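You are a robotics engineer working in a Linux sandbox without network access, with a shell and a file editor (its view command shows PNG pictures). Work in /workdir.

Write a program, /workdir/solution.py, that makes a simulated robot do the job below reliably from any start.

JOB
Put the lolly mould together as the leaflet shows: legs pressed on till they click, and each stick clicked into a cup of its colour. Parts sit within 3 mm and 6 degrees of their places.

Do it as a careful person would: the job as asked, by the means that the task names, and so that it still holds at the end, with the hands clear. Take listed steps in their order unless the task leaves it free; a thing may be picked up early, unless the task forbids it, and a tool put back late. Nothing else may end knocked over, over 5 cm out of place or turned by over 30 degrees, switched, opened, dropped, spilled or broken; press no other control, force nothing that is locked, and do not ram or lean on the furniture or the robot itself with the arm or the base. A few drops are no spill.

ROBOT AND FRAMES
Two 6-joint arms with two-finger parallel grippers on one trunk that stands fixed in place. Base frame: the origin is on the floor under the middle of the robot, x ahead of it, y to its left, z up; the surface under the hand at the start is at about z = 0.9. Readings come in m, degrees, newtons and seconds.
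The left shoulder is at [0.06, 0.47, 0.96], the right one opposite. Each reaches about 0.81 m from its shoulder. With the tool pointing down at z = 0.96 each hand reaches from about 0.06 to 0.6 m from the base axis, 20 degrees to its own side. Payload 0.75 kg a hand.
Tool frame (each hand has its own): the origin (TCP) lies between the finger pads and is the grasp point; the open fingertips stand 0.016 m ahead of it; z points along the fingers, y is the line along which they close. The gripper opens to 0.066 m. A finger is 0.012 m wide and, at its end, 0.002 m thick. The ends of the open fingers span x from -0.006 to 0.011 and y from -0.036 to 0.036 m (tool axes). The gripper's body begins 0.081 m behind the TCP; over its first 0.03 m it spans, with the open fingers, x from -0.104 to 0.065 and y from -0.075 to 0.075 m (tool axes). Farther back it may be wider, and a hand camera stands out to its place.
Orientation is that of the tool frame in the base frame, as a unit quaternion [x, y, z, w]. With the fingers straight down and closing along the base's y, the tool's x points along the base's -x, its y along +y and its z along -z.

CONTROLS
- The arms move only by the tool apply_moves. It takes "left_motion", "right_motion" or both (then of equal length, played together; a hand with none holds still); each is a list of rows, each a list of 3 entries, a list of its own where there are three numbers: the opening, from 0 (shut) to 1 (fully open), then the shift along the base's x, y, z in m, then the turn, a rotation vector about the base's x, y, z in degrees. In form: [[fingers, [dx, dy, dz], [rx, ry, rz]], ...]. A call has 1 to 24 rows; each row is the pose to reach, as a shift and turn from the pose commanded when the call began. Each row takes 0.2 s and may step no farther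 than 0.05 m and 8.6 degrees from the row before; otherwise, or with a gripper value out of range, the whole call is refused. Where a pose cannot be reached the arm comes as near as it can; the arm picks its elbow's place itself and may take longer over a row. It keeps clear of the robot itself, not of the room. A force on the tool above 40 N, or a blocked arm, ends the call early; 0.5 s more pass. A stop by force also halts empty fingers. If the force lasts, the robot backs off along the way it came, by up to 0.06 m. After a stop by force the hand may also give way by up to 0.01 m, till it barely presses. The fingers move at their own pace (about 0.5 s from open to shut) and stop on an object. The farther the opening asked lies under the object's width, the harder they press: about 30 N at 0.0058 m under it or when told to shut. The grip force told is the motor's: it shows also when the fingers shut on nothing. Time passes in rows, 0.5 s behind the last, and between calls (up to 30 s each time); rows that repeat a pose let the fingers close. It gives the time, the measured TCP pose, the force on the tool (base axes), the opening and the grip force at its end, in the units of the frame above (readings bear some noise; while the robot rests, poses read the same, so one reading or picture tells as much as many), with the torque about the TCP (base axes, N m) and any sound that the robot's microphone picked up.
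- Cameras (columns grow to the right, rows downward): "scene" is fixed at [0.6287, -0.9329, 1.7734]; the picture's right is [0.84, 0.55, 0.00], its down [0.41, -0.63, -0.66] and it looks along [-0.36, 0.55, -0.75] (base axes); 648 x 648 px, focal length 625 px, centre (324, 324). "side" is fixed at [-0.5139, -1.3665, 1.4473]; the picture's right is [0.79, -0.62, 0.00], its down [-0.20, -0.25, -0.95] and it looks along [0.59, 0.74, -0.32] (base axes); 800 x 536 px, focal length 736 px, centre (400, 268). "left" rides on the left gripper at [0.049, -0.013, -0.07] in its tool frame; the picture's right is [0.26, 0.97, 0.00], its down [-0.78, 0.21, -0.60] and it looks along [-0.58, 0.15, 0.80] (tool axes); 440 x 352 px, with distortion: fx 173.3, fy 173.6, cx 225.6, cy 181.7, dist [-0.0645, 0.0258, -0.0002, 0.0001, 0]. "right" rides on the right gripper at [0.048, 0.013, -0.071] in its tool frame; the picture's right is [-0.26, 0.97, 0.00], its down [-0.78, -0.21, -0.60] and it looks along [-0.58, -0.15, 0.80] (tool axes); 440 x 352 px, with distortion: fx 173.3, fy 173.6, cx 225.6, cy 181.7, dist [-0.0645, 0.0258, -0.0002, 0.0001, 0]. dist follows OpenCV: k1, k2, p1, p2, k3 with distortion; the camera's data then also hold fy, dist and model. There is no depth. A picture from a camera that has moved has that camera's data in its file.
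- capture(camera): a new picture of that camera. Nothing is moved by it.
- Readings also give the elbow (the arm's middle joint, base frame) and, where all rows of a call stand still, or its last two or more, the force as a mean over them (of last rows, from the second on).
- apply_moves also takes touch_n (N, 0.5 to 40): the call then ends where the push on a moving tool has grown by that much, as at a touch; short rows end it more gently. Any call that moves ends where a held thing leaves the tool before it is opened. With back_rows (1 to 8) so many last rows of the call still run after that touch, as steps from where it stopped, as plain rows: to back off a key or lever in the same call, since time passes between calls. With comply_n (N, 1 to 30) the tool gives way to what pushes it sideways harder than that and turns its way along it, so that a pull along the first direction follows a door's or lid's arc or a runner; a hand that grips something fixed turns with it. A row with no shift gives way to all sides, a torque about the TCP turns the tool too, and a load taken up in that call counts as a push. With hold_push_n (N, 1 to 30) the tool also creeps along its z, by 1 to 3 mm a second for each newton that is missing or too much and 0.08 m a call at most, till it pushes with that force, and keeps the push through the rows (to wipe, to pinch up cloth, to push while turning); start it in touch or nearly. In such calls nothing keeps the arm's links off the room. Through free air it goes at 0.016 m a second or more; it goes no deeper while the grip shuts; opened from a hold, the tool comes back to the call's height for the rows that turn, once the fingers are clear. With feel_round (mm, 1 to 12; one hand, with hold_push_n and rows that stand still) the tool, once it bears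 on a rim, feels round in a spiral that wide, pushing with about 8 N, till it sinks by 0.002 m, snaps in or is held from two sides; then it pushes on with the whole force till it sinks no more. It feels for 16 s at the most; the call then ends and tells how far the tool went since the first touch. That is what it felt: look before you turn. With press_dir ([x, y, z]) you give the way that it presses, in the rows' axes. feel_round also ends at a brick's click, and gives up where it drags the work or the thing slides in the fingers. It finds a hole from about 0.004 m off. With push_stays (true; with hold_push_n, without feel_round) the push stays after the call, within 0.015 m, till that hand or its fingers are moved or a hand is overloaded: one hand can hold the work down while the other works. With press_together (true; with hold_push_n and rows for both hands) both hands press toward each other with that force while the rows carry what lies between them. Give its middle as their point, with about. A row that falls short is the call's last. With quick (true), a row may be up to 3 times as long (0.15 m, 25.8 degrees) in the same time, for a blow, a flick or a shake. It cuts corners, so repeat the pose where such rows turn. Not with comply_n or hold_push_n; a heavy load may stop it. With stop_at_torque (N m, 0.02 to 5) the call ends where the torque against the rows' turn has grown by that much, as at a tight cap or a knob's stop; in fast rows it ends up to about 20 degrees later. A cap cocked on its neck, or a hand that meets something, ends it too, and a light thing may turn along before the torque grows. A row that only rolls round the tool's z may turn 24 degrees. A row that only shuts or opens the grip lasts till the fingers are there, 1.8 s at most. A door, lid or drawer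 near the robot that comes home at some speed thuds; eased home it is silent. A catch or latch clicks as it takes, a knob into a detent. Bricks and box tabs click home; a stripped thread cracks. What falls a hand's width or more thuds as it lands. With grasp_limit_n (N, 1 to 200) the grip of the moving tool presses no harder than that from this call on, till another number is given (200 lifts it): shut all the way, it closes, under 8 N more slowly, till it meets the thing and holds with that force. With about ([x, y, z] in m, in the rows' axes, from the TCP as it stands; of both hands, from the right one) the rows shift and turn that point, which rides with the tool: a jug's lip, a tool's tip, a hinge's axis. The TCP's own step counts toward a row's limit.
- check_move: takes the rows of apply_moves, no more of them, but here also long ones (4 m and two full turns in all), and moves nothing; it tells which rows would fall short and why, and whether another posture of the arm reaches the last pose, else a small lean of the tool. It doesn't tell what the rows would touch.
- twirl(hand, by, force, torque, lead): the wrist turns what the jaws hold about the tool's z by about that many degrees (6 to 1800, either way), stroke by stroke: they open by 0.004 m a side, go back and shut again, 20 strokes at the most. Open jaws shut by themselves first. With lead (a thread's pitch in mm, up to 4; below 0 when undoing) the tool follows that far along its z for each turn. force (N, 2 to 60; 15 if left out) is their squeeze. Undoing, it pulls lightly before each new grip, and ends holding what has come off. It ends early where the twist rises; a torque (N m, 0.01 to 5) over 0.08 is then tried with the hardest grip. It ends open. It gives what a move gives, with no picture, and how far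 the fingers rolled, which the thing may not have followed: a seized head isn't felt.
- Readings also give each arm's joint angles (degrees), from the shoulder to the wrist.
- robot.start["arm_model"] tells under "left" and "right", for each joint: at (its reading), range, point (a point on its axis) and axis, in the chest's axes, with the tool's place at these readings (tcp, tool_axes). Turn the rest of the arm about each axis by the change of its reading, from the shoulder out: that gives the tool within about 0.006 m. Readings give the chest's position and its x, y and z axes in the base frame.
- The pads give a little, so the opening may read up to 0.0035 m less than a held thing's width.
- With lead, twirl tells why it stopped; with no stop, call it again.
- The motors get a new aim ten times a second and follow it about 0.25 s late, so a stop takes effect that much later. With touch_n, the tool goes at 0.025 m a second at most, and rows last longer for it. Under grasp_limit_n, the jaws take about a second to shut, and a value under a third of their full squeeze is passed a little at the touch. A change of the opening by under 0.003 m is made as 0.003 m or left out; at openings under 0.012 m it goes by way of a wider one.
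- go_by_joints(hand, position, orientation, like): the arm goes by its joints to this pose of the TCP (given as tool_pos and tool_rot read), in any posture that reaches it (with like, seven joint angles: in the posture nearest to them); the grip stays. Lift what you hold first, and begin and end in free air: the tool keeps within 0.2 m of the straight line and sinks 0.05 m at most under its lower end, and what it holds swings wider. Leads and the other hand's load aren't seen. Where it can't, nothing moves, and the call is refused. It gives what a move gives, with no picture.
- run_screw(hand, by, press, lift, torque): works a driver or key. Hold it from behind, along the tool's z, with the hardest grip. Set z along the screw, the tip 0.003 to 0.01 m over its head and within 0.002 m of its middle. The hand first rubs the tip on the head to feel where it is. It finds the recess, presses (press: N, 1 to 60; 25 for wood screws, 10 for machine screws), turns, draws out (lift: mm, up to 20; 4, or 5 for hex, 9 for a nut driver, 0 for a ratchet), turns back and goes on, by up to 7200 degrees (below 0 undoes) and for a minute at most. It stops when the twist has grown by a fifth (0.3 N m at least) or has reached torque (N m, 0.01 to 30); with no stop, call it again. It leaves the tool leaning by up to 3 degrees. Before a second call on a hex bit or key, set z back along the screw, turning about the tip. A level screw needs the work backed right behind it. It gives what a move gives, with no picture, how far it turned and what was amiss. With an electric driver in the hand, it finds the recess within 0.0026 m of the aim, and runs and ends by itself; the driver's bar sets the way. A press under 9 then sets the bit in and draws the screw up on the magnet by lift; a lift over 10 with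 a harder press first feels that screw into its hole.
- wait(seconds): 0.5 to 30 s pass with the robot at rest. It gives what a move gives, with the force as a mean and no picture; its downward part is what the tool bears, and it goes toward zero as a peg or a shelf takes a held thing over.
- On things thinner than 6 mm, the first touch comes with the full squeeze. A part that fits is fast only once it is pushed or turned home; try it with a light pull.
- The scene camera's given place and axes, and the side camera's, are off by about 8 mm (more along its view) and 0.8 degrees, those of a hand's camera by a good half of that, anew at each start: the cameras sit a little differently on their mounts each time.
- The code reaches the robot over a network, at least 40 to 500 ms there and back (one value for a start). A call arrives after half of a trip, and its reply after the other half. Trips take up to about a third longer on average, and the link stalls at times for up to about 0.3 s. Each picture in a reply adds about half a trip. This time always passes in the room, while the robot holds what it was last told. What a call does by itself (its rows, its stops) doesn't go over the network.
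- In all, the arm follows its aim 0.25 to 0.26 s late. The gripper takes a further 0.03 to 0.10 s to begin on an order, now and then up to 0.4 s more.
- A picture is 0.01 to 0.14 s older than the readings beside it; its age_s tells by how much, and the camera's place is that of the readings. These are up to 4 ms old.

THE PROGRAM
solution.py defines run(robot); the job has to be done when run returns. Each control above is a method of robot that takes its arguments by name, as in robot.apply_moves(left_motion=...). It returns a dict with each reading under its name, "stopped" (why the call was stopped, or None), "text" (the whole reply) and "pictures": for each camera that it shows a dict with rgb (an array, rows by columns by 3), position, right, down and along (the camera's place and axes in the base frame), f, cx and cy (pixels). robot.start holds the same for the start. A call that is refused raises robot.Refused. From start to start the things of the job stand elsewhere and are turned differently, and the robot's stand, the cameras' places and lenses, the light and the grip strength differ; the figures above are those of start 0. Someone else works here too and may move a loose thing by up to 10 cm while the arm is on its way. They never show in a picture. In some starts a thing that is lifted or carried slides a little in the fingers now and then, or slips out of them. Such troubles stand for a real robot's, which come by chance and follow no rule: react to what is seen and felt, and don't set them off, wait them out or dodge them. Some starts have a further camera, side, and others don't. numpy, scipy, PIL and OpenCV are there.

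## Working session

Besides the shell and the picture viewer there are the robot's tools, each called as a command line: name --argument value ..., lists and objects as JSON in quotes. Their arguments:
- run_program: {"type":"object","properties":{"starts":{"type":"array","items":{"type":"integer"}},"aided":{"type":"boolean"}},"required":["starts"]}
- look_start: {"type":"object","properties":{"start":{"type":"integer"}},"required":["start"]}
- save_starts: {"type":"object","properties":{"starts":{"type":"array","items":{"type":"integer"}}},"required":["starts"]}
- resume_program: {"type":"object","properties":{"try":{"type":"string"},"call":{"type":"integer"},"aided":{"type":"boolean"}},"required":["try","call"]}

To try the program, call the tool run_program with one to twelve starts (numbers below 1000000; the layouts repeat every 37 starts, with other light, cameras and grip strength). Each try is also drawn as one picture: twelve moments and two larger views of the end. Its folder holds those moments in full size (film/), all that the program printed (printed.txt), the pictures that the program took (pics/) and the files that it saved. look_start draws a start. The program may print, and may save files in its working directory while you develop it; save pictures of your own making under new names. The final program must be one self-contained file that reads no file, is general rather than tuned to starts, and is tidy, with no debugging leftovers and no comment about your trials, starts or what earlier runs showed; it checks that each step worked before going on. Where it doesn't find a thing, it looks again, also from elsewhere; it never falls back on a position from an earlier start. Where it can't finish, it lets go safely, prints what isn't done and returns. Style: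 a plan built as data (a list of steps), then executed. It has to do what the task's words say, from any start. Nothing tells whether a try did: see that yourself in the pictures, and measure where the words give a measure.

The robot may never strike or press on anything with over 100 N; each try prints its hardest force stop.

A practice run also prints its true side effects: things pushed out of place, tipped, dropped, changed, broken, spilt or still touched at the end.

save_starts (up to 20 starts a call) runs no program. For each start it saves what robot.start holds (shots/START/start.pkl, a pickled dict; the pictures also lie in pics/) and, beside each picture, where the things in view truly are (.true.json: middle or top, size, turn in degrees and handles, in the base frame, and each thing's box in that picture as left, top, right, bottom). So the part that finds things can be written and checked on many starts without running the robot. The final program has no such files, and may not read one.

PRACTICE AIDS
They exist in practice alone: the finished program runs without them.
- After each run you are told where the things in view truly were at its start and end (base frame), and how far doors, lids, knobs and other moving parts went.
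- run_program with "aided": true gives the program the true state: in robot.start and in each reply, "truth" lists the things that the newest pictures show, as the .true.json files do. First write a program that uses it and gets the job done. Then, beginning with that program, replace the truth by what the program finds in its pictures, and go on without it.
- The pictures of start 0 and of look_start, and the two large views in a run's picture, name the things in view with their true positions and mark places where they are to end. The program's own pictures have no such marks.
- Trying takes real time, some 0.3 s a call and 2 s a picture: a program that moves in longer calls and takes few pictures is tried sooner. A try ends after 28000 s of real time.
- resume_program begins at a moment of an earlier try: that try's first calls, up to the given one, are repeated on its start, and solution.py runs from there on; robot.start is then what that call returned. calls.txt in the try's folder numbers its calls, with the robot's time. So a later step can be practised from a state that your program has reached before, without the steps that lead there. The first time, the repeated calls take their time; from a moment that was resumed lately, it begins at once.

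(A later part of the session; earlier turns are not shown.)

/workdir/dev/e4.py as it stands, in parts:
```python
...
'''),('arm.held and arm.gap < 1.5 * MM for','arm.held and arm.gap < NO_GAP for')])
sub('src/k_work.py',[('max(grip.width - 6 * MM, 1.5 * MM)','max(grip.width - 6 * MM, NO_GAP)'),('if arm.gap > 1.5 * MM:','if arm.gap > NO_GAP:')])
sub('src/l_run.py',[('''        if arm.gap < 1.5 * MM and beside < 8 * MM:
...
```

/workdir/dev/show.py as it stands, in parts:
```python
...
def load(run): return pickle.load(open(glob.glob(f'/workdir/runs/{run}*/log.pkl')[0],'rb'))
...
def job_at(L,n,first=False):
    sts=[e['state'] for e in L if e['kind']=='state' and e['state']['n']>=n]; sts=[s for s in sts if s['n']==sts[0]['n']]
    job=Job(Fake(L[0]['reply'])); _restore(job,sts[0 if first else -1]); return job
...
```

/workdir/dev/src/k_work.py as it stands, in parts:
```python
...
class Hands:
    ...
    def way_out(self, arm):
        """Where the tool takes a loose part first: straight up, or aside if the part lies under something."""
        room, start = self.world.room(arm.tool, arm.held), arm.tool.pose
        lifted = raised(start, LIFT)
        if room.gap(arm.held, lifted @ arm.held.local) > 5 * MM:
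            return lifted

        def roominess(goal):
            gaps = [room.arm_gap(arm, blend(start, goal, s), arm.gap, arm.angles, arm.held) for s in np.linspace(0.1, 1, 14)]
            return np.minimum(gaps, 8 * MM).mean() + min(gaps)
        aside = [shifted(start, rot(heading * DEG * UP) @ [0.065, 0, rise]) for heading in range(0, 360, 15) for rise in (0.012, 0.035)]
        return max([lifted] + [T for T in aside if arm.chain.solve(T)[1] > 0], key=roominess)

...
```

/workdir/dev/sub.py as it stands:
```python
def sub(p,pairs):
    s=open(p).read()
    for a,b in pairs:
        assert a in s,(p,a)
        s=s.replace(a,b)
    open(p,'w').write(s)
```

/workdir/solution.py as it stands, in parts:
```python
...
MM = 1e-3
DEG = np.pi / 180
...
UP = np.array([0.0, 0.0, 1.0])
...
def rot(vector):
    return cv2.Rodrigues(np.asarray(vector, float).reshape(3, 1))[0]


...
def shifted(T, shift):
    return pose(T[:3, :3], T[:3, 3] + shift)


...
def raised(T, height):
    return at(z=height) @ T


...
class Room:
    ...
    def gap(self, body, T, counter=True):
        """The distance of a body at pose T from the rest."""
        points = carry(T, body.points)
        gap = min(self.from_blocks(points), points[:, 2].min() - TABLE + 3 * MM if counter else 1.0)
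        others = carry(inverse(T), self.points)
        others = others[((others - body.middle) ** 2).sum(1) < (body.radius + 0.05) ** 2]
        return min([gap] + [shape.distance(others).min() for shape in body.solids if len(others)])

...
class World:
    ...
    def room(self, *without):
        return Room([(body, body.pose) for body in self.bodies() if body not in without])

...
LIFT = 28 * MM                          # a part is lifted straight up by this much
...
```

```bash
cd /workdir/dev; cat src/b_shapes.py src/d_view.py src/f_chain.py
```

```text
# ---------------------------------------------------------------- shapes
# outline(eye, step) gives the edge points seen from eye, with tangents and outward directions;
# hides(eye, points, grow) tells which lines of sight pass through the shape;
# distance(points) is the distance from its surface; points lie on it. All in the owner's frame.

def dotted(a, b, spacing):
    return np.linspace(a, b, 2 + int(np.linalg.norm(b - a) / spacing))


class Lathe:
    """A solid of revolution; the profile (r, z in mm) runs from the bottom's middle to the top's."""

    def __init__(self, profile, centre=(0, 0), look=None):
        self.profile = np.array(profile, float) * MM
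        self.centre = np.array([centre[0], centre[1], 0.0]) * MM
        self.look = look
        self.runs = np.diff(self.profile, axis=0)
        self.normals = unit(np.stack([self.runs[:, 1], -self.runs[:, 0]], 1))
        rings = np.vstack([dotted(a, b, 12 * MM) for a, b in zip(self.profile[1:-2], self.profile[2:-1])])
        self.points = self.centre + np.array([(r * np.cos(a), r * np.sin(a), z) for r, z in np.unique(rings, axis=0)
                                              for a in np.linspace(0, 2 * np.pi, 4 + int(r / (1.5 * MM)), endpoint=False)])

    def outline(self, eye, step):
        eye = eye - self.centre
        reach, heading = np.hypot(eye[0], eye[1]) + 1e-9, np.arctan2(eye[1], eye[0])
        rows = []
        for i, ((r, z), run, (nr, nz)) in enumerate(zip(self.profile, self.runs, self.normals)):
            length = np.hypot(*run)
            cosine = (r * nr - nz * (eye[2] - z)) / (nr * reach) if abs(nr) > 1e-6 else 2.0
            if abs(cosine) < 1 and length > 0.7 * step:
                count = max(1, int(length / step))
                s = (np.arange(count) + 0.5) / count
                for side in (-1, 1):
                    a = heading + side * np.arccos(cosine)
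                    out = np.array([np.cos(a), np.sin(a), 0.0])
                    P = np.outer(r + s * run[0], out) + np.outer(z + s * run[1], UP)
                    rows.append(np.hstack([P, np.tile(np.r_[unit(run[0] * out + run[1] * UP), nr * out + nz * UP], (count, 1))]))
            before = self.normals[i - 1]
            if i and before[0] * nz - before[1] * nr > 1e-6:
                a = np.linspace(0, 2 * np.pi, max(10, int(2 * np.pi * r / step)), endpoint=False)
                out = np.stack([np.cos(a + heading), np.sin(a + heading), 0 * a], 1)
                facing = [n[0] * (reach * np.cos(a) - r) + n[1] * (eye[2] - z) > 0 for n in (before, (nr, nz))]
                ring = np.hstack([r * out + z * UP, np.cross(UP, out), (before[0] + nr) * out + (before[1] + nz) * UP])
                rows.append(ring[facing[0] != facing[1]])
        rows = np.vstack(rows) if rows else np.zeros((0, 9))
        rows[:, :3] += self.centre
        return rows

    def hides(self, eye, points, grow):
        eye = eye - self.centre
        ray = points - self.centre - eye
        rise = np.where(np.abs(ray[:, 2]) < 1e-9, 1e-9, ray[:, 2])
        tall = self.runs[:, 1] + 2 * min(grow, 0) > 0
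        r, z, dr, dz = np.hstack([self.profile[:-1], self.runs])[tall].T[:, :, None]
        low, high = (z - grow - eye[2]) / rise, (z + dz + grow - eye[2]) / rise
        first = np.maximum(np.minimum(low, high), 0)
        last = np.minimum(np.maximum(low, high), 1 - 3 * max(grow, 0) / np.linalg.norm(ray, axis=1))
        r0, r1 = r + grow + dr / dz * (eye[2] - z), dr / dz * rise
        a = ray[:, 0] ** 2 + ray[:, 1] ** 2 - r1 ** 2
        b = ray[:, :2] @ eye[:2] - r0 * r1
        t = np.stack([first, last, np.minimum(np.maximum(-b / np.maximum(a, 1e-12), first), last)])
        return ((first < last) & ((a * t * t + 2 * b * t + eye[:2] @ eye[:2] - r0 * r0).min(0) < 0)).any(0)

    def distance(self, points):
        local = points - self.centre
        rz = np.stack([np.hypot(local[..., 0], local[..., 1]), local[..., 2]], -1)[..., None, :] - self.profile[:-1]
        s = np.clip((rz * self.runs).sum(-1) / (self.runs ** 2).sum(-1), 0, 1)
        gap = np.linalg.norm(rz - s[..., None] * self.runs, axis=-1).min(-1)
        radius = np.interp(local[..., 2], self.profile[:, 1] + np.arange(len(self.profile)) * 1e-9, self.profile[:, 0])
        return np.where(rz[..., 0, 0] < radius, -gap, gap)


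class Block:
    """The convex hull of some corners (mm). It hides things and is in the way, but has no outline."""
    look = None

    def __init__(self, corners, spacing=15):
        corners = np.array(corners, float) * MM
        hull = ConvexHull(corners)
        self.planes = np.unique(hull.equations.round(6), axis=0)
        edges = [np.intersect1d(hull.simplices[i], hull.simplices[j]) for i, near in enumerate(hull.neighbors) for j in near
                 if i < j and hull.equations[i, :3] @ hull.equations[j, :3] < 0.99]
        self.points = np.unique(np.vstack([dotted(*corners[edge], spacing * MM) for edge in edges]), axis=0)

    def hides(self, eye, points, grow):
        start = self.planes[:, :3] @ eye + self.planes[:, 3] - grow
        if start.max() < 8 * MM:        # the camera's own housing
            return np.zeros(len(points), bool)
        rate = (points - eye) @ self.planes[:, :3].T
        t = -start / np.where(np.abs(rate) < 1e-12, 1e-12, rate)
        enter = np.where(rate < 0, t, 0).max(1)
        leave = np.where(rate < 0, 1, t).min(1)
        return enter < np.minimum(leave, 1 - 3 * max(grow, 0) / np.linalg.norm(points - eye, axis=1))

    def distance(self, points):
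        return (points @ self.planes[:, :3].T + self.planes[:, 3]).max(-1)


class Plate(Block):
    """A level block with a row of holes (mm) along x, through which things can be seen."""

    def __init__(self, corners, holes, radius):
        super().__init__(corners)
        self.holes, self.radius = np.outer(holes, [MM, 0]), radius * MM

    def hides(self, eye, points, grow):
        ray = points - eye
        slopes = ray[:, :2] / np.minimum(ray[:, 2:], -1e-6)
        crossings = np.array([eye[:2] + slopes * (z - eye[2]) for z in np.unique(self.points[:, 2])])
        through = np.linalg.norm(crossings[:, :, None] - self.holes, axis=-1) < self.radius
        return super().hides(eye, points, grow) & ~through.all(0).any(1)


class Edge:
    """A line (corners in mm) round a level face, which lies to its left.

    seen: "always"; "far" where the wall below it faces away; "near" where that wall faces the eye.
    """
    points = np.zeros((0, 3))

    def __init__(self, corners, look, seen="always", closed=True):
        corners = np.array(corners, float) * MM
        self.corners = np.vstack([corners, corners[:1]]) if closed else corners
        self.look, self.seen = look, seen
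        self.runs = np.diff(self.corners, axis=0)
        self.marks = np.r_[0, np.cumsum(np.linalg.norm(self.runs, axis=1))]

    def outline(self, eye, step):
        count = max(8, int(self.marks[-1] / step))
        s = (np.arange(count) + 0.5) / count * self.marks[-1]
        i = np.searchsorted(self.marks, s) - 1
        along = unit(self.runs[i])
        P = self.corners[i] + along * (s - self.marks[i])[:, None]
        out = np.cross(along, UP)
        near = ((eye - P) * out).sum(1) > 0
        keep = {"always": near | True, "far": ~near, "near": near}[self.seen]
        return np.hstack([P, along, out])[keep]


def box(xs, ys, zs):
    return Block([(x, y, z) for x in xs for y in ys for z in zs])


def rectangle(xs, ys, z):
    return [(xs[0], ys[0], z), (xs[1], ys[0], z), (xs[1], ys[1], z), (xs[0], ys[1], z)]


def rounded(half_x, half_y, radius, z):
    return [(sx * (half_x - radius) + radius * np.cos(a), sy * (half_y - radius) + radius * np.sin(a), z)
            for k, (sx, sy) in enumerate([(1, 1), (-1, 1), (-1, -1), (1, -1)])
            for a in np.linspace(k, k + 1, 7) * np.pi / 2]


def hole(x, y, z, radius):
    return [(x + radius * np.cos(a), y - radius * np.sin(a), z) for a in np.linspace(0, 2 * np.pi, 36, endpoint=False)]


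# ---------------------------------------------------------------- pictures

# How an edge looks: weights of red, green and blue for a value that falls from inside to outside.
# Other looks are a colour's name, "any" for every edge, and "pale", which prefers those against the wood.
LOOKS = {"bright": (0.33, 0.33, 0.33), "dark": (-0.33, -0.33, -0.33), "white": (-0.35, 0.15, 1.0), "grey": (-1.0, 0.0, 1.0)}


def ramp(value, low, high):
    return np.clip((value - low) / (high - low), 0, 1)


class View:
    """One picture with its lens."""

    def __init__(self, picture):
        self.image = cv2.GaussianBlur(np.asarray(picture["rgb"], np.float32), (0, 0), 0.7)
        self.size = np.array(self.image.shape[1::-1])
        self.focal = np.array([picture["f"], picture.get("fy", picture["f"])])
        self.centre = np.array([picture["cx"], picture["cy"]])
        self.distortion = np.array(picture.get("dist", np.zeros(5)), float)
        hue, saturation, value = cv2.split(cv2.cvtColor(self.image / 255, cv2.COLOR_RGB2HSV))

        def near(middle, half):
            return ramp(np.abs((hue - middle + 180) % 360 - 180), half + 6, half - 6) * ramp(value, 0.10, 0.18)
        self.shares = {"pink": near(340, 26) * ramp(saturation, 0.18, 0.34),
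                       "yellow": near(46, 15) * ramp(saturation + 0.13 * ramp(hue, 34, 42), 0.52, 0.68),
                       "teal": near(170, 35) * ramp(saturation, 0.18, 0.36)}
        # Holes are filled because cups are dark inside.
        self.masks = {colour: np.float32(binary_fill_holes(share > 0.4)) for colour, share in self.shares.items()}
        self.coolness = np.log((self.image[..., 2] + 8) / (self.image[..., 0] + 8))
        self.fields, self.fits = {}, {}

    def project(self, points):
        """Pixels of points given in the camera's axes."""
        xy = points[..., :2] / np.maximum(points[..., 2:], 1e-4)
        r2 = np.minimum((xy ** 2).sum(-1, keepdims=True), 5.0)
        k1, k2, p1, p2, k3 = self.distortion
        x, y = xy[..., :1], xy[..., 1:]
        skew = np.concatenate([2 * p1 * x * y + p2 * (r2 + 2 * x * x), p1 * (r2 + 2 * y * y) + 2 * p2 * x * y], -1)
        return (xy * (1 + r2 * (k1 + r2 * (k2 + r2 * k3))) + skew) * self.focal + self.centre

    def rays(self, pixels):
        """Lines of sight of pixels, in the camera's axes."""
        rays = np.concatenate([(pixels - self.centre) / self.focal, np.ones(pixels.shape[:-1] + (1,))], -1)
        for _ in range(12):
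            rays[..., :2] += (pixels - self.project(rays)) / self.focal
        return rays

    def contains(self, pixels, margin=3):
        return ((pixels > margin) & (pixels < self.size - 1 - margin)).all(-1)

    @staticmethod
    def read(image, pixels):
        pixels = pixels.astype(np.float32)
        return cv2.remap(image, pixels[..., 0], pixels[..., 1], cv2.INTER_LINEAR, borderMode=cv2.BORDER_REPLICATE)

    def field(self, look, blur):
        """Where edges of this look face (as x + iy), evened out in strength and blurred, for coarse searches."""
        if (look, blur) not in self.fields:
            if look in COLOURS:
                value = cv2.GaussianBlur(self.shares[look], (0, 0), 0.8) * 100
            elif look == "dark":
                value = -45 * np.log(self.image.mean(2).clip(25, 130))
            elif look in ("white", "pale"):
                value = 100 * self.coolness
            else:
                value = self.image @ np.float32(LOOKS.get(look, LOOKS["bright"]))
            fall = -np.dstack(np.gradient(value)[::-1])
            strength = np.linalg.norm(fall, axis=2, keepdims=True)
            fall = cv2.GaussianBlur((fall * strength / (strength ** 2 + 25)).astype(np.float32), (0, 0), blur) * blur / 1.2
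            self.fields[look, blur] = np.pad(fall[1:-1, 1:-1, 0] + 1j * fall[1:-1, 1:-1, 1], 1)
        return self.fields[look, blur]

    def agreement(self, pixels, normals, looks, blur):
        """How well each row of pixels lies on edges that face the normals' way."""
        total = np.zeros(len(pixels))
        column, row = (np.rint(pixels[..., k].clip(0, self.size[k] - 1)).astype(np.int32) for k in (0, 1))
        index = row * int(self.size[0]) + column
        for look in set(looks):
            chosen = looks == look
            facing = (self.field(look, blur).take(index[:, chosen]) * (normals[chosen] @ [1, -1j]).astype(np.complex64)).real
            total += (np.abs(facing) * 0.6 if look == "any" else facing).sum(1)
        return total / len(looks)

    def shows(self, colour, pixels):
        """The share of some pixels that have a colour."""
        return self.read(self.masks[colour], pixels[None]).mean()

    def find_edges(self, pixels, normals, looks, reach):
        """For each point: the offset of the best edge along its normal, how clear that edge is,
        and whether the point lies amid its own colour, where no edge can be expected."""
        offsets = np.arange(-reach - 2.5, reach + 2.6, 0.5)
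        lines = pixels[:, None] + offsets[:, None] * normals[:, None]
        beside = (normals[:, ::-1] * [1, -1])[:, None]
        profile = sum(self.read(self.image, lines + k * beside) for k in (-1, 0, 1)) / 3
        fall = profile[:, 2:-6] - profile[:, 6:-2]
        strength = np.linalg.norm(fall, axis=2) * 0.58
        gate = np.ones_like(strength)
        amid = np.zeros(len(pixels), bool)
        for look in set(looks):
            chosen = looks == look
            if look in LOOKS:
                strength[chosen] = fall[chosen] @ np.float32(LOOKS[look])
            if look == "dark":
                gate[chosen] = ramp(profile[chosen, :-8].mean(2), 110, 70) * ramp(profile[chosen, 8:].mean(2), 70, 100)
            elif look in ("white", "pale"):
                coolness = self.read(self.coolness, lines[chosen])
                gate[chosen] = ramp(coolness[:, :-8] - coolness[:, 8:], 0.04, 0.14).clip(0.4 * (look == "pale"))
            elif look in COLOURS:
                share = self.read(self.shares[look], lines[chosen])
                inside = self.read(self.shares[look], lines[chosen] - normals[chosen, None])
                gate[chosen] = (0.55 + 0.45 * np.maximum(share, inside)[:, :-8]) * (1 - share[:, 8:])
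                amid[chosen] = share[:, len(offsets) // 2 - 3:len(offsets) // 2 + 5].min(1) > 0.5
        before, here, after = strength[:, :-2], strength[:, 1:-1], strength[:, 2:]
        clear = np.where((here >= before) & (here > after), gate[:, 1:-1] * ramp(here, 3, 8) * here / (np.abs(here) + 10), 0)
        best = (clear * np.exp(-0.5 * (offsets[5:-5] / reach) ** 2)).argmax(1)
        before, here, after, clear = (a[np.arange(len(best)), best] for a in (before, here, after, clear))
        fine = 0.25 * (after - before) / np.maximum(2 * here - before - after, 1e-6)
        return offsets[5:-5][best] + fine.clip(-0.25, 0.25), clear, amid



# ---------------------------------------------------------------- the arm's joints

class Chain:
    """The six joints of one arm: waist, shoulder, elbow and a wrist whose three axes meet."""
    JOINTS = [0, 1, 3, 4, 5, 6]

    def __init__(self, model, chest):
        self.limits = np.array(model["range"])[self.JOINTS] * DEG
        self.points = carry(chest, np.array(model["point"])[self.JOINTS])
        self.axes = unit(np.array(model["axis"])[self.JOINTS] @ chest[:3, :3].T)
        self.tool = chest @ pose(Rotation.from_matrix(np.array(model["tool_axes"]).T).as_matrix(), model["tcp"])
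        self.points, self.axes, self.tool = self.placed(-np.array(model["at"])[self.JOINTS] * DEG)
        self.shoulder, elbow, wrist = self.points[[1, 2, 4]]
        self.wrist_in_tool = carry(inverse(self.tool), wrist)
        self.ahead = unit(np.cross(self.axes[1], UP))
        self.lengths = [np.linalg.norm(link) for link in (elbow - self.shoulder, wrist - elbow)]
        self.slopes = [np.arctan2(link[2], link @ self.ahead) for link in (elbow - self.shoulder, wrist - elbow)]

    def placed(self, angles):
        """The joints' points and axes, and the tool's pose, at these angles."""
        T, points, axes = np.eye(4), [], []
        for point, axis, angle in zip(self.points, self.axes, angles):
            points.append(carry(T, point))
            axes.append(T[:3, :3] @ axis)
            R = rot(axis * angle)
            T = T @ pose(R, point - R @ point)
        return np.array(points), np.array(axes), T @ self.tool

    def twists(self, angles):
        """The tool's motion about the base frame's origin for each joint (columns)."""
        points, axes, _ = self.placed(angles)
        return np.vstack([axes.T, np.cross(points, axes).T])

    def load(self, angles):
        """The torques (N m) that the arm's own weight puts on its joints."""
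        points, axes, tool = self.placed(angles)
        weights = [(5.4, points[2], 2), (3.1, points[4], 3), (6.2, carry(tool, [0, 0, -0.12]), 6)]
        return sum(newtons * np.cross(axes, point - points)[:, 2] * (np.arange(6) < borne_by) for newtons, point, borne_by in weights)

    def solve(self, tools):
        """Joint angles for tool poses, and how far (rad) they stay from limits, a stretched arm and a straight wrist."""
        wrist = tools[..., :3, :3] @ self.wrist_in_tool + tools[..., :3, 3] - self.shoulder
        heading = np.arctan2(np.cross(self.ahead, wrist)[..., 2], wrist @ self.ahead)
        span = np.linalg.norm(wrist, axis=-1)
        upper, fore = self.lengths
        cosine = (span ** 2 - upper ** 2 - fore ** 2) / (2 * upper * fore)
        bend = np.arccos(cosine.clip(-1, 1))
        slope = np.arcsin(wrist[..., 2] / span) + np.arctan2(fore * np.sin(bend), upper + fore * np.cos(bend))
        shoulder, pitch = self.slopes[0] - slope, self.slopes[1] - slope + bend
        undone = turns(self.axes[1], -pitch) @ turns(UP, -heading)
        basis = np.array([self.axes[3], self.axes[4], np.cross(self.axes[3], self.axes[4])])
        M = basis @ undone @ tools[..., :3, :3] @ self.tool[:3, :3].T @ basis.T
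        angles = np.stack([heading * self.axes[0, 2], shoulder, pitch - shoulder, np.arctan2(M[..., 1, 0], -M[..., 2, 0]),
                           np.arccos(M[..., 0, 0].clip(-1, 1)), np.arctan2(M[..., 0, 1], M[..., 0, 2])], -1)
        margin = np.minimum(angles - self.limits[:, 0], self.limits[:, 1] - angles).min(-1)
        stretch = np.where(cosine < 1, bend - 20 * DEG, 1 - cosine - 20 * DEG)
        return angles, np.minimum.reduce([margin, stretch, angles[..., 4] - 10 * DEG])
```

```bash
cd /workdir/dev; python3 - <<'E'
from sub import sub
sub('src/k_work.py',[('''        aside = [shifted(start, rot(heading * DEG * UP) @ [0.065, 0, rise]) for heading in range(0, 360, 15) for rise in (0.012, 0.035)]
''','''        aside = [shifted(start, rot(heading * DEG * UP) @ [65 * MM, 0, rise * MM])
                 for heading in range(0, 360, 15) for rise in (12, 35)]
''')])
E
python3 build.py; cat > t_lift.py <<'E'
from show import *
out=[]
for d in sorted(glob.glob('/workdir/runs/01[267]_*')):
    try:
        L=load(os.path.basename(d)); sts=[e['state'] for e in L if e['kind']=='state' and e['tag']=='fetch']; job=job_at(L,sts[0]['n']); W=job.world
    except Exception as e: print(d,'x',type(e)); continue
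    out+= [(round(W.room(p,W.left.tool,W.right.tool).gap(p,raised(p.pose,LIFT))/MM),os.path.basename(d)) for p in W.parts if p.known and p.parent is None]
print(len(out),sorted(out)[:10])
E
python3 t_lift.py; python3 build.py final; md5sum ../solution.py; grep -n "open(\|pickle\|truth\|print(" ../solution.py
```

```text
2204 lines
65 [(9, '012_start55'), (10, '012_start71'), (10, '017_start108'), (13, '017_start103'), (13, '017_start103'), (14, '012_start67'), (15, '012_start55'), (15, '016_start61'), (15, '017_start104'), (16, '016_start64')]
2111 lines
28f5a3e9cc81cb6c31a1accbdc8fc1d1  ../solution.py
2083:                print(f"{step}: {trouble}")
2110:    print("Not done: " + ", ".join(undone) if undone else "The mould is put together.")
```

run_program --starts '[200,201,202,203,204,205,206,207,208,209,210,211]' --aided false

```text
start 200: the program ran to its end; ended at 976 s after 397 calls; force stops 0; side effects: none; picture: runs/023_start200/film.png
truly, at the start (base frame, m): mould stand middle [0.373, -0.18, 0.908], turned -90.0 degrees; holder bar middle [0.306, 0.22, 0.919], turned -90.0 degrees; lolly cup middle [0.427, 0.25, 0.943], turned -90.0 degrees; lolly cup middle [0.427, 0.07, 0.943], turned -90.0 degrees; lolly cup middle [0.427, 0.37, 0.943], turned -90.0 degrees; lolly cup middle [0.427, 0.19, 0.943], turned -90.0 degrees; lolly cup middle [0.427, 0.31, 0.943], turned -90.0 degrees; lolly cup middle [0.487, 0.212, 0.939], turned -91.0 degrees; stand leg middle [0.303, 0.411, 0.955], turned -90.0 degrees; stand leg middle [0.303, 0.029, 0.955], turned -90.0 degrees; lolly stick middle [0.236, 0.016, 0.92], turned -116.0 degrees; lolly stick middle [0.367, 0.31, 0.951], turned -90.0 degrees; lolly stick middle [0.367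, 0.19, 0.951], turned -90.0 degrees; lolly stick middle [0.367, 0.37, 0.951], turned -90.0 degrees; lolly stick middle [0.274, -0.052, 0.92], turned 180.0 degrees; lolly stick middle [0.367, 0.25, 0.951], turned -90.0 degrees
truly, at the end (base frame, m): mould stand middle [0.376, -0.175, 0.908], turned -90.0 degrees; holder bar middle [0.376, -0.174, 0.991], turned -90.0 degrees; lolly cup middle [0.377, -0.194, 0.971], turned -120.0 degrees; lolly cup middle [0.378, -0.106, 0.971], turned -106.0 degrees; lolly cup middle [0.377, -0.151, 0.971], turned -136.0 degrees; lolly cup middle [0.378, -0.063, 0.971], turned -103.0 degrees; lolly cup middle [0.377, -0.239, 0.971], turned -104.0 degrees; lolly cup middle [0.375, -0.282, 0.971], turned -155.0 degrees; stand leg middle [0.376, -0.029, 0.953], turned -106.0 degrees; stand leg middle [0.375, -0.321, 0.953], turned 134.0 degrees; lolly stick middle [0.378, -0.063, 1.006], turned 59.0 degrees; lolly stick middle [0.377, -0.239, 1.006], turned -165.0 degrees; lolly stick middle [0.375, -0.282, 1.006], turned -121.0 degrees; lolly stick middle [0.377, -0.194, 1.006], turned -60.0 degrees; lolly stick middle [0.378, -0.106, 1.006], turned 39.0 degrees; lolly stick middle [0.377, -0.151, 1.006], turned 135.0 degrees
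The mould is put together.

start 201: the program ran to its end; ended at 882 s after 365 calls; force stops 0; side effects: none; picture: runs/023_start201/film.png
truly, at the start (base frame, m): mould stand middle [0.42, -0.24, 0.908], turned -90.0 degrees; holder bar middle [0.356, 0.17, 0.919], turned -90.0 degrees; lolly cup middle [0.477, 0.2, 0.943], turned -90.0 degrees; lolly cup middle [0.477, 0.02, 0.943], turned -90.0 degrees; lolly cup middle [0.477, 0.32, 0.943], turned -90.0 degrees; lolly cup middle [0.477, 0.14, 0.943], turned -90.0 degrees; lolly cup middle [0.477, 0.26, 0.943], turned -90.0 degrees; lolly cup middle [0.477, 0.08, 0.943], turned -90.0 degrees; stand leg middle [0.353, 0.361, 0.955], turned -90.0 degrees; stand leg middle [0.353, -0.021, 0.955], turned -90.0 degrees; lolly stick middle [0.417, 0.08, 0.951], turned -90.0 degrees; lolly stick middle [0.417, 0.26, 0.951], turned -90.0 degrees; lolly stick middle [0.417, 0.14, 0.951], turned -90.0 degrees; lolly stick middle [0.417, 0.32, 0.951], turned -90.0 degrees; lolly stick middle [0.307, -0.228, 0.92], turned 68.0 degrees; lolly stick middle [0.417, 0.2, 0.951], turned -90.0 degrees
truly, at the end (base frame, m): mould stand middle [0.42, -0.245, 0.908], turned -90.0 degrees; holder bar middle [0.421, -0.245, 0.991], turned -90.0 degrees; lolly cup middle [0.421, -0.266, 0.971], turned -120.0 degrees; lolly cup middle [0.422, -0.178, 0.971], turned -73.0 degrees; lolly cup middle [0.421, -0.222, 0.971], turned -105.0 degrees; lolly cup middle [0.422, -0.135, 0.971], turned -117.0 degrees; lolly cup middle [0.421, -0.31, 0.971], turned -105.0 degrees; lolly cup middle [0.42, -0.357, 0.971], turned -151.0 degrees; stand leg middle [0.421, -0.099, 0.953], turned -106.0 degrees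; stand leg middle [0.419, -0.391, 0.953], turned 135.0 degrees; lolly stick middle [0.422, -0.135, 1.006], turned -105.0 degrees; lolly stick middle [0.421, -0.31, 1.006], turned 87.0 degrees; lolly stick middle [0.42, -0.357, 1.006], turned -136.0 degrees; lolly stick middle [0.421, -0.266, 1.006], turned -106.0 degrees; lolly stick middle [0.422, -0.178, 1.006], turned 106.0 degrees; lolly stick middle [0.421, -0.222, 1.006], turned 120.0 degrees
The mould is put together.

start 202: the program ran to its end; ended at 976 s after 382 calls; force stops 0; side effects: none; picture: runs/023_start202/film.png
truly, at the start (base frame, m): mould stand middle [0.425, -0.178, 0.908], turned -93.0 degrees; holder bar middle [0.341, 0.232, 0.919], turned -92.0 degrees; lolly cup middle [0.533, 0.212, 0.939], turned 175.0 degrees; lolly cup middle [0.457, 0.078, 0.943], turned -92.0 degrees; lolly cup middle [0.467, 0.377, 0.943], turned -92.0 degrees; lolly cup middle [0.461, 0.197, 0.943], turned -92.0 degrees; lolly cup middle [0.465, 0.317, 0.943], turned -92.0 degrees; lolly cup middle [0.459, 0.138, 0.943], turned -92.0 degrees; stand leg middle [0.344, 0.422, 0.955], turned -92.0 degrees; stand leg middle [0.331, 0.041, 0.955], turned -92.0 degrees; lolly stick middle [0.399, 0.14, 0.951], turned -92.0 degrees; lolly stick middle [0.405, 0.319, 0.951], turned -92.0 degrees; lolly stick middle [0.401, 0.2, 0.951], turned -92.0 degrees; lolly stick middle [0.407, 0.379, 0.951], turned -92.0 degrees; lolly stick middle [0.397, 0.08, 0.951], turned -92.0 degrees; lolly stick middle [0.403, 0.259, 0.951], turned -92.0 degrees
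truly, at the end (base frame, m): mould stand middle [0.423, -0.177, 0.908], turned -93.0 degrees; holder bar middle [0.423, -0.177, 0.991], turned -93.0 degrees; lolly cup middle [0.423, -0.199, 0.971], turned 142.0 degrees; lolly cup middle [0.426, -0.111, 0.971], turned -139.0 degrees; lolly cup middle [0.425, -0.155, 0.971], turned -152.0 degrees; lolly cup middle [0.429, -0.068, 0.971], turned -137.0 degrees; lolly cup middle [0.42, -0.242, 0.971], turned -153.0 degrees; lolly cup middle [0.418, -0.287, 0.971], turned -153.0 degrees; stand leg middle [0.43, -0.031, 0.953], turned -108.0 degrees; stand leg middle [0.415, -0.323, 0.953], turned 133.0 degrees; lolly stick middle [0.429, -0.068, 1.006], turned -108.0 degrees; lolly stick middle [0.42, -0.242, 1.006], turned 87.0 degrees; lolly stick middle [0.418, -0.287, 1.006], turned 131.0 degrees; lolly stick middle [0.423, -0.199, 1.006], turned -64.0 degrees; lolly stick middle [0.426, -0.111, 1.006], turned -107.0 degrees; lolly stick middle [0.425, -0.155, 1.006], turned 133.0 degrees
The mould is put together.

start 203: the program ran to its end; ended at 874 s after 352 calls; force stops 0; side effects: none; picture: runs/023_start203/film.png
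truly, at the start (base frame, m): mould stand middle [0.386, -0.311, 0.908], turned -88.0 degrees; holder bar middle [0.281, 0.134, 0.919], turned -89.0 degrees; lolly cup middle [0.402, 0.165, 0.943], turned -89.0 degrees; lolly cup middle [0.403, -0.015, 0.943], turned -89.0 degrees; lolly cup middle [0.401, 0.285, 0.943], turned -89.0 degrees; lolly cup middle [0.449, 0.1, 0.939], turned -93.0 degrees; lolly cup middle [0.401, 0.225, 0.943], turned -89.0 degrees; lolly cup middle [0.403, 0.045, 0.943], turned -89.0 degrees; stand leg middle [0.276, 0.325, 0.955], turned -89.0 degrees; stand leg middle [0.28, -0.057, 0.955], turned -89.0 degrees; lolly stick middle [0.343, 0.044, 0.951], turned -89.0 degrees; lolly stick middle [0.341, 0.224, 0.951], turned -89.0 degrees; lolly stick middle [0.342, 0.104, 0.951], turned -89.0 degrees; lolly stick middle [0.341, 0.284, 0.951], turned -89.0 degrees; lolly stick middle [0.286, -0.274, 0.92], turned 37.0 degrees; lolly stick middle [0.342, 0.164, 0.951], turned -89.0 degrees
truly, at the end (base frame, m): mould stand middle [0.39, -0.313, 0.908], turned -88.0 degrees; holder bar middle [0.389, -0.314, 0.991], turned -88.0 degrees; lolly cup middle [0.39, -0.335, 0.971], turned -105.0 degrees; lolly cup middle [0.387, -0.247, 0.971], turned -88.0 degrees; lolly cup middle [0.388, -0.292, 0.971], turned -134.0 degrees; lolly cup middle [0.386, -0.202, 0.971], turned -111.0 degrees; lolly cup middle [0.391, -0.379, 0.971], turned -59.0 degrees; lolly cup middle [0.393, -0.424, 0.971], turned -162.0 degrees; stand leg middle [0.386, -0.167, 0.953], turned -103.0 degrees; stand leg middle [0.393, -0.459, 0.953], turned 137.0 degrees; lolly stick middle [0.386, -0.202, 1.006], turned -104.0 degrees; lolly stick middle [0.391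, -0.379, 1.006], turned 137.0 degrees; lolly stick middle [0.393, -0.424, 1.006], turned -149.0 degrees; lolly stick middle [0.39, -0.335, 1.006], turned -103.0 degrees; lolly stick middle [0.387, -0.247, 1.006], turned 21.0 degrees; lolly stick middle [0.388, -0.292, 1.006], turned -118.0 degrees
The mould is put together.

start 204: the program ran to its end; ended at 883 s after 348 calls; force stops 0; side effects: none; picture: runs/023_start204/film.png
truly, at the start (base frame, m): mould stand middle [0.337, -0.213, 0.908], turned -89.0 degrees; holder bar middle [0.286, 0.222, 0.919], turned -89.0 degrees; lolly cup middle [0.407, 0.253, 0.943], turned -89.0 degrees; lolly cup middle [0.409, 0.073, 0.943], turned -89.0 degrees; lolly cup middle [0.405, 0.373, 0.943], turned -89.0 degrees; lolly cup middle [0.407, 0.193, 0.943], turned -89.0 degrees; lolly cup middle [0.406, 0.313, 0.943], turned -89.0 degrees; lolly cup middle [0.256, -0.135, 0.939], turned -96.0 degrees; stand leg middle [0.281, 0.413, 0.955], turned -89.0 degrees; stand leg middle [0.285, 0.031, 0.955], turned -89.0 degrees; lolly stick middle [0.348, 0.132, 0.951], turned -89.0 degrees; lolly stick middle [0.346, 0.312, 0.951], turned -89.0 degrees; lolly stick middle [0.347, 0.192, 0.951], turned -89.0 degrees; lolly stick middle [0.345, 0.372, 0.951], turned -89.0 degrees; lolly stick middle [0.349, 0.072, 0.951], turned -89.0 degrees; lolly stick middle [0.347, 0.252, 0.951], turned -89.0 degrees
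truly, at the end (base frame, m): mould stand middle [0.34, -0.214, 0.908], turned -90.0 degrees; holder bar middle [0.34, -0.214, 0.991], turned -90.0 degrees; lolly cup middle [0.341, -0.235, 0.971], turned -106.0 degrees; lolly cup middle [0.341, -0.149, 0.971], turned -118.0 degrees; lolly cup middle [0.34, -0.192, 0.971], turned -136.0 degrees; lolly cup middle [0.341, -0.103, 0.971], turned -124.0 degrees; lolly cup middle [0.341, -0.28, 0.971], turned -104.0 degrees; lolly cup middle [0.34, -0.325, 0.971], turned -123.0 degrees; stand leg middle [0.339, -0.068, 0.953], turned -90.0 degrees; stand leg middle [0.341, -0.36, 0.953], turned 120.0 degrees; lolly stick middle [0.341, -0.103, 1.006], turned -125.0 degrees; lolly stick middle [0.341, -0.28, 1.006], turned 150.0 degrees; lolly stick middle [0.34, -0.325, 1.006], turned -120.0 degrees; lolly stick middle [0.341, -0.235, 1.006], turned -106.0 degrees; lolly stick middle [0.341, -0.149, 1.006], turned -105.0 degrees; lolly stick middle [0.34, -0.192, 1.006], turned 135.0 degrees
The mould is put together.

start 205: the program ran to its end; ended at 811 s after 336 calls; force stops 0; side effects: none; picture: runs/023_start205/film.png
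truly, at the start (base frame, m): mould stand middle [0.39, -0.297, 0.908], turned -91.0 degrees; holder bar middle [0.306, 0.12, 0.919], turned -90.0 degrees; lolly cup middle [0.427, 0.15, 0.943], turned -90.0 degrees; lolly cup middle [0.427, -0.03, 0.943], turned -90.0 degrees; lolly cup middle [0.427, 0.27, 0.943], turned -90.0 degrees; lolly cup middle [0.427, 0.09, 0.943], turned -90.0 degrees; lolly cup middle [0.427, 0.21, 0.943], turned -90.0 degrees; lolly cup middle [0.277, -0.242, 0.939], turned 50.0 degrees; stand leg middle [0.303, 0.311, 0.955], turned -90.0 degrees; stand leg middle [0.303, -0.071, 0.955], turned -90.0 degrees; lolly stick middle [0.367, 0.03, 0.951], turned -90.0 degrees; lolly stick middle [0.367, 0.21, 0.951], turned -90.0 degrees; lolly stick middle [0.367, 0.09, 0.951], turned -90.0 degrees; lolly stick middle [0.367, 0.27, 0.951], turned -90.0 degrees; lolly stick middle [0.273, -0.173, 0.921], turned -180.0 degrees; lolly stick middle [0.367, 0.15, 0.951], turned -90.0 degrees
truly, at the end (base frame, m): mould stand middle [0.39, -0.297, 0.908], turned -90.0 degrees; holder bar middle [0.39, -0.297, 0.991], turned -90.0 degrees; lolly cup middle [0.391, -0.319, 0.971], turned -107.0 degrees; lolly cup middle [0.391, -0.231, 0.971], turned -89.0 degrees; lolly cup middle [0.39, -0.274, 0.971], turned -119.0 degrees; lolly cup middle [0.391, -0.187, 0.971], turned -119.0 degrees; lolly cup middle [0.389, -0.363, 0.971], turned -60.0 degrees; lolly cup middle [0.391, -0.406, 0.971], turned 22.0 degrees; stand leg middle [0.391, -0.151, 0.953], turned -92.0 degrees; stand leg middle [0.389, -0.443, 0.953], turned 124.0 degrees; lolly stick middle [0.391, -0.187, 1.006], turned -105.0 degrees; lolly stick middle [0.389, -0.363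, 1.006], turned 117.0 degrees; lolly stick middle [0.391, -0.406, 1.006], turned -135.0 degrees; lolly stick middle [0.391, -0.319, 1.006], turned -84.0 degrees; lolly stick middle [0.391, -0.231, 1.006], turned 118.0 degrees; lolly stick middle [0.39, -0.274, 1.006], turned -113.0 degrees
The mould is put together.

start 206: the program ran to its end; ended at 855 s after 358 calls; force stops 0; side effects: none; picture: runs/023_start206/film.png
truly, at the start (base frame, m): mould stand middle [0.431, -0.22, 0.908], turned -88.0 degrees; holder bar middle [0.333, 0.189, 0.919], turned -90.0 degrees; lolly cup middle [0.454, 0.218, 0.943], turned -90.0 degrees; lolly cup middle [0.453, 0.038, 0.943], turned -90.0 degrees; lolly cup middle [0.455, 0.338, 0.943], turned -90.0 degrees; lolly cup middle [0.322, -0.07, 0.939], turned -20.0 degrees; lolly cup middle [0.455, 0.278, 0.943], turned -90.0 degrees; lolly cup middle [0.533, 0.15, 0.939], turned 22.0 degrees; stand leg middle [0.331, 0.38, 0.955], turned -90.0 degrees; stand leg middle [0.329, -0.002, 0.955], turned -90.0 degrees; lolly stick middle [0.394, 0.099, 0.951], turned -90.0 degrees; lolly stick middle [0.395, 0.279, 0.951], turned -90.0 degrees; lolly stick middle [0.308, -0.164, 0.92], turned 36.0 degrees; lolly stick middle [0.395, 0.339, 0.951], turned -90.0 degrees; lolly stick middle [0.393, 0.039, 0.951], turned -90.0 degrees; lolly stick middle [0.394, 0.219, 0.951], turned -90.0 degrees
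truly, at the end (base frame, m): mould stand middle [0.431, -0.218, 0.908], turned -89.0 degrees; holder bar middle [0.431, -0.217, 0.991], turned -88.0 degrees; lolly cup middle [0.432, -0.24, 0.971], turned -91.0 degrees; lolly cup middle [0.428, -0.151, 0.971], turned -72.0 degrees; lolly cup middle [0.431, -0.194, 0.971], turned -149.0 degrees; lolly cup middle [0.427, -0.107, 0.971], turned -33.0 degrees; lolly cup middle [0.433, -0.282, 0.971], turned -149.0 degrees; lolly cup middle [0.434, -0.327, 0.971], turned -52.0 degrees; stand leg middle [0.427, -0.072, 0.953], turned -89.0 degrees; stand leg middle [0.434, -0.364, 0.953], turned 136.0 degrees; lolly stick middle [0.427, -0.107, 1.006], turned -103.0 degrees; lolly stick middle [0.433, -0.282, 1.006], turned 106.0 degrees; lolly stick middle [0.434, -0.327, 1.006], turned 63.0 degrees; lolly stick middle [0.432, -0.24, 1.006], turned -104.0 degrees; lolly stick middle [0.428, -0.151, 1.006], turned -118.0 degrees; lolly stick middle [0.431, -0.194, 1.006], turned 106.0 degrees
pink cup at 22 mm: the pink cup is not seen in the fingers
The mould is put together.

start 207: the program ran to its end; ended at 855 s after 346 calls; force stops 0; side effects: none; picture: runs/023_start207/film.png
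truly, at the start (base frame, m): mould stand middle [0.398, -0.279, 0.908], turned -84.0 degrees; holder bar middle [0.356, 0.12, 0.919], turned -90.0 degrees; lolly cup middle [0.477, 0.15, 0.943], turned -90.0 degrees; lolly cup middle [0.299, -0.145, 0.939], turned 86.0 degrees; lolly cup middle [0.477, 0.27, 0.943], turned -90.0 degrees; lolly cup middle [0.539, 0.094, 0.939], turned 86.0 degrees; lolly cup middle [0.477, 0.21, 0.943], turned -90.0 degrees; lolly cup middle [0.477, 0.03, 0.943], turned -90.0 degrees; stand leg middle [0.353, 0.311, 0.955], turned -90.0 degrees; stand leg middle [0.353, -0.071, 0.955], turned -90.0 degrees; lolly stick middle [0.417, 0.03, 0.951], turned -90.0 degrees; lolly stick middle [0.417, 0.21, 0.951], turned -90.0 degrees; lolly stick middle [0.417, 0.09, 0.951], turned -90.0 degrees; lolly stick middle [0.417, 0.27, 0.951], turned -90.0 degrees; lolly stick middle [0.417, -0.03, 0.951], turned -90.0 degrees; lolly stick middle [0.417, 0.15, 0.951], turned -90.0 degrees
truly, at the end (base frame, m): mould stand middle [0.395, -0.276, 0.908], turned -85.0 degrees; holder bar middle [0.395, -0.275, 0.991], turned -85.0 degrees; lolly cup middle [0.398, -0.298, 0.971], turned -130.0 degrees; lolly cup middle [0.39, -0.21, 0.971], turned 75.0 degrees; lolly cup middle [0.394, -0.254, 0.971], turned -143.0 degrees; lolly cup middle [0.386, -0.165, 0.971], turned 60.0 degrees; lolly cup middle [0.402, -0.34, 0.971], turned -100.0 degrees; lolly cup middle [0.406, -0.384, 0.971], turned -146.0 degrees; stand leg middle [0.383, -0.13, 0.953], turned 169.0 degrees; stand leg middle [0.408, -0.421, 0.953], turned 140.0 degrees; lolly stick middle [0.386, -0.165, 1.006], turned -114.0 degrees; lolly stick middle [0.402, -0.34, 1.006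], turned 155.0 degrees; lolly stick middle [0.406, -0.384, 1.006], turned -130.0 degrees; lolly stick middle [0.398, -0.298, 1.006], turned -100.0 degrees; lolly stick middle [0.39, -0.21, 1.006], turned -99.0 degrees; lolly stick middle [0.394, -0.254, 1.006], turned -114.0 degrees
The mould is put together.

start 208: the program ran to its end; ended at 897 s after 360 calls; force stops 0; side effects: none; picture: runs/023_start208/film.png
truly, at the start (base frame, m): mould stand middle [0.444, -0.307, 0.908], turned -95.0 degrees; holder bar middle [0.406, 0.17, 0.919], turned -90.0 degrees; lolly cup middle [0.527, 0.2, 0.943], turned -90.0 degrees; lolly cup middle [0.527, 0.02, 0.943], turned -90.0 degrees; lolly cup middle [0.527, 0.32, 0.943], turned -90.0 degrees; lolly cup middle [0.527, 0.14, 0.943], turned -90.0 degrees; lolly cup middle [0.527, 0.26, 0.943], turned -90.0 degrees; lolly cup middle [0.349, 0.229, 0.939], turned 0.0 degrees; stand leg middle [0.403, 0.361, 0.955], turned -90.0 degrees; stand leg middle [0.403, -0.021, 0.955], turned -90.0 degrees; lolly stick middle [0.467, 0.08, 0.951], turned -90.0 degrees; lolly stick middle [0.467, 0.26, 0.951], turned -90.0 degrees; lolly stick middle [0.467, 0.14, 0.951], turned -90.0 degrees; lolly stick middle [0.467, 0.32, 0.951], turned -90.0 degrees; lolly stick middle [0.467, 0.02, 0.951], turned -90.0 degrees; lolly stick middle [0.467, 0.2, 0.951], turned -90.0 degrees
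truly, at the end (base frame, m): mould stand middle [0.445, -0.304, 0.908], turned -95.0 degrees; holder bar middle [0.446, -0.304, 0.991], turned -95.0 degrees; lolly cup middle [0.445, -0.324, 0.971], turned -111.0 degrees; lolly cup middle [0.453, -0.237, 0.971], turned -124.0 degrees; lolly cup middle [0.449, -0.282, 0.971], turned -139.0 degrees; lolly cup middle [0.456, -0.193, 0.971], turned -108.0 degrees; lolly cup middle [0.441, -0.369, 0.971], turned -92.0 degrees; lolly cup middle [0.436, -0.413, 0.971], turned -47.0 degrees; stand leg middle [0.458, -0.159, 0.953], turned -94.0 degrees; stand leg middle [0.433, -0.45, 0.953], turned 160.0 degrees; lolly stick middle [0.456, -0.193, 1.006], turned -109.0 degrees; lolly stick middle [0.441, -0.369, 1.006], turned 100.0 degrees; lolly stick middle [0.436, -0.413, 1.006], turned -139.0 degrees; lolly stick middle [0.445, -0.324, 1.006], turned -110.0 degrees; lolly stick middle [0.453, -0.237, 1.006], turned -96.0 degrees; lolly stick middle [0.449, -0.282, 1.006], turned 116.0 degrees
The mould is put together.

start 209: the program ran to its end; ended at 893 s after 357 calls; force stops 0; side effects: none; picture: runs/023_start209/film.png
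truly, at the start (base frame, m): mould stand middle [0.47, -0.29, 0.908], turned -90.0 degrees; holder bar middle [0.406, 0.12, 0.919], turned -90.0 degrees; lolly cup middle [0.527, 0.15, 0.943], turned -90.0 degrees; lolly cup middle [0.527, -0.03, 0.943], turned -90.0 degrees; lolly cup middle [0.527, 0.27, 0.943], turned -90.0 degrees; lolly cup middle [0.527, 0.09, 0.943], turned -90.0 degrees; lolly cup middle [0.527, 0.21, 0.943], turned -90.0 degrees; lolly cup middle [0.527, 0.03, 0.943], turned -90.0 degrees; stand leg middle [0.403, 0.311, 0.955], turned -90.0 degrees; stand leg middle [0.403, -0.071, 0.955], turned -90.0 degrees; lolly stick middle [0.467, 0.03, 0.951], turned -90.0 degrees; lolly stick middle [0.467, 0.21, 0.951], turned -90.0 degrees; lolly stick middle [0.467, 0.09, 0.951], turned -90.0 degrees; lolly stick middle [0.467, 0.27, 0.951], turned -90.0 degrees; lolly stick middle [0.37, -0.129, 0.92], turned -150.0 degrees; lolly stick middle [0.467, 0.15, 0.951], turned -90.0 degrees
truly, at the end (base frame, m): mould stand middle [0.47, -0.284, 0.908], turned -91.0 degrees; holder bar middle [0.469, -0.283, 0.991], turned -91.0 degrees; lolly cup middle [0.469, -0.305, 0.971], turned -107.0 degrees; lolly cup middle [0.47, -0.217, 0.971], turned -74.0 degrees; lolly cup middle [0.471, -0.261, 0.971], turned -122.0 degrees; lolly cup middle [0.472, -0.173, 0.971], turned -89.0 degrees; lolly cup middle [0.468, -0.35, 0.971], turned -135.0 degrees; lolly cup middle [0.467, -0.393, 0.971], turned -166.0 degrees; stand leg middle [0.473, -0.138, 0.953], turned 88.0 degrees; stand leg middle [0.466, -0.43, 0.953], turned 148.0 degrees; lolly stick middle [0.472, -0.173, 1.006], turned -106.0 degrees; lolly stick middle [0.468, -0.35, 1.006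], turned 102.0 degrees; lolly stick middle [0.467, -0.393, 1.006], turned -137.0 degrees; lolly stick middle [0.469, -0.305, 1.006], turned -107.0 degrees; lolly stick middle [0.47, -0.217, 1.006], turned 30.0 degrees; lolly stick middle [0.471, -0.261, 1.006], turned 103.0 degrees
The mould is put together.

start 210: the program ran to its end; ended at 786 s after 324 calls; force stops 0; side effects: none; picture: runs/023_start210/film.png
truly, at the start (base frame, m): mould stand middle [0.37, -0.34, 0.908], turned -90.0 degrees; holder bar middle [0.284, 0.073, 0.919], turned -88.0 degrees; lolly cup middle [0.484, 0.045, 0.939], turned -105.0 degrees; lolly cup middle [0.452, -0.429, 0.939], turned -10.0 degrees; lolly cup middle [0.401, 0.227, 0.943], turned -88.0 degrees; lolly cup middle [0.406, 0.047, 0.943], turned -88.0 degrees; lolly cup middle [0.403, 0.167, 0.943], turned -88.0 degrees; lolly cup middle [0.408, -0.013, 0.943], turned -88.0 degrees; stand leg middle [0.276, 0.264, 0.955], turned -88.0 degrees; stand leg middle [0.286, -0.118, 0.955], turned -88.0 degrees; lolly stick middle [0.348, -0.015, 0.951], turned -88.0 degrees; lolly stick middle [0.343, 0.165, 0.951], turned -88.0 degrees; lolly stick middle [0.346, 0.045, 0.951], turned -88.0 degrees; lolly stick middle [0.341, 0.225, 0.951], turned -88.0 degrees; lolly stick middle [0.277, -0.235, 0.921], turned -30.0 degrees; lolly stick middle [0.344, 0.105, 0.951], turned -88.0 degrees
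truly, at the end (base frame, m): mould stand middle [0.369, -0.336, 0.908], turned -92.0 degrees; holder bar middle [0.368, -0.335, 0.991], turned -92.0 degrees; lolly cup middle [0.371, -0.224, 0.971], turned -136.0 degrees; lolly cup middle [0.371, -0.269, 0.971], turned 34.0 degrees; lolly cup middle [0.37, -0.313, 0.971], turned -148.0 degrees; lolly cup middle [0.369, -0.356, 0.971], turned -76.0 degrees; lolly cup middle [0.365, -0.4, 0.971], turned -75.0 degrees; lolly cup middle [0.365, -0.445, 0.971], turned -137.0 degrees; stand leg middle [0.373, -0.19, 0.953], turned -166.0 degrees; stand leg middle [0.365, -0.482, 0.953], turned 133.0 degrees; lolly stick middle [0.371, -0.224, 1.006], turned -107.0 degrees; lolly stick middle [0.365, -0.4, 1.006], turned -136.0 degrees; lolly stick middle [0.365, -0.445, 1.006], turned -133.0 degrees; lolly stick middle [0.369, -0.356, 1.006], turned 104.0 degrees; lolly stick middle [0.371, -0.269, 1.006], turned 178.0 degrees; lolly stick middle [0.37, -0.313, 1.006], turned -122.0 degrees
yellow stick at -66 mm: the yellow stick is not where it was
The mould is put together.

start 211: the program ran to its end; ended at 906 s after 368 calls; force stops 0; side effects: none; picture: runs/023_start211/film.png
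truly, at the start (base frame, m): mould stand middle [0.365, -0.222, 0.908], turned -93.0 degrees; holder bar middle [0.306, 0.17, 0.919], turned -90.0 degrees; lolly cup middle [0.427, 0.2, 0.943], turned -90.0 degrees; lolly cup middle [0.272, -0.228, 0.939], turned -29.0 degrees; lolly cup middle [0.427, 0.32, 0.943], turned -90.0 degrees; lolly cup middle [0.427, 0.14, 0.943], turned -90.0 degrees; lolly cup middle [0.427, 0.26, 0.943], turned -90.0 degrees; lolly cup middle [0.427, 0.08, 0.943], turned -90.0 degrees; stand leg middle [0.303, 0.361, 0.955], turned -90.0 degrees; stand leg middle [0.303, -0.021, 0.955], turned -90.0 degrees; lolly stick middle [0.479, -0.29, 0.92], turned -114.0 degrees; lolly stick middle [0.367, 0.26, 0.951], turned -90.0 degrees; lolly stick middle [0.367, 0.14, 0.951], turned -90.0 degrees; lolly stick middle [0.367, 0.32, 0.951], turned -90.0 degrees; lolly stick middle [0.367, 0.02, 0.951], turned -90.0 degrees; lolly stick middle [0.367, 0.2, 0.951], turned -90.0 degrees
truly, at the end (base frame, m): mould stand middle [0.365, -0.222, 0.908], turned -94.0 degrees; holder bar middle [0.366, -0.221, 0.991], turned -93.0 degrees; lolly cup middle [0.366, -0.242, 0.971], turned -111.0 degrees; lolly cup middle [0.371, -0.154, 0.971], turned -31.0 degrees; lolly cup middle [0.367, -0.198, 0.971], turned -81.0 degrees; lolly cup middle [0.373, -0.11, 0.971], turned -56.0 degrees; lolly cup middle [0.362, -0.287, 0.971], turned -47.0 degrees; lolly cup middle [0.359, -0.331, 0.971], turned -138.0 degrees; stand leg middle [0.375, -0.076, 0.953], turned -110.0 degrees; stand leg middle [0.356, -0.368, 0.953], turned 131.0 degrees; lolly stick middle [0.373, -0.11, 1.006], turned 129.0 degrees; lolly stick middle [0.362, -0.287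, 1.006], turned 147.0 degrees; lolly stick middle [0.359, -0.331, 1.006], turned -123.0 degrees; lolly stick middle [0.366, -0.242, 1.006], turned -96.0 degrees; lolly stick middle [0.371, -0.154, 1.006], turned -109.0 degrees; lolly stick middle [0.367, -0.198, 1.006], turned -94.0 degrees
The mould is put together.
```

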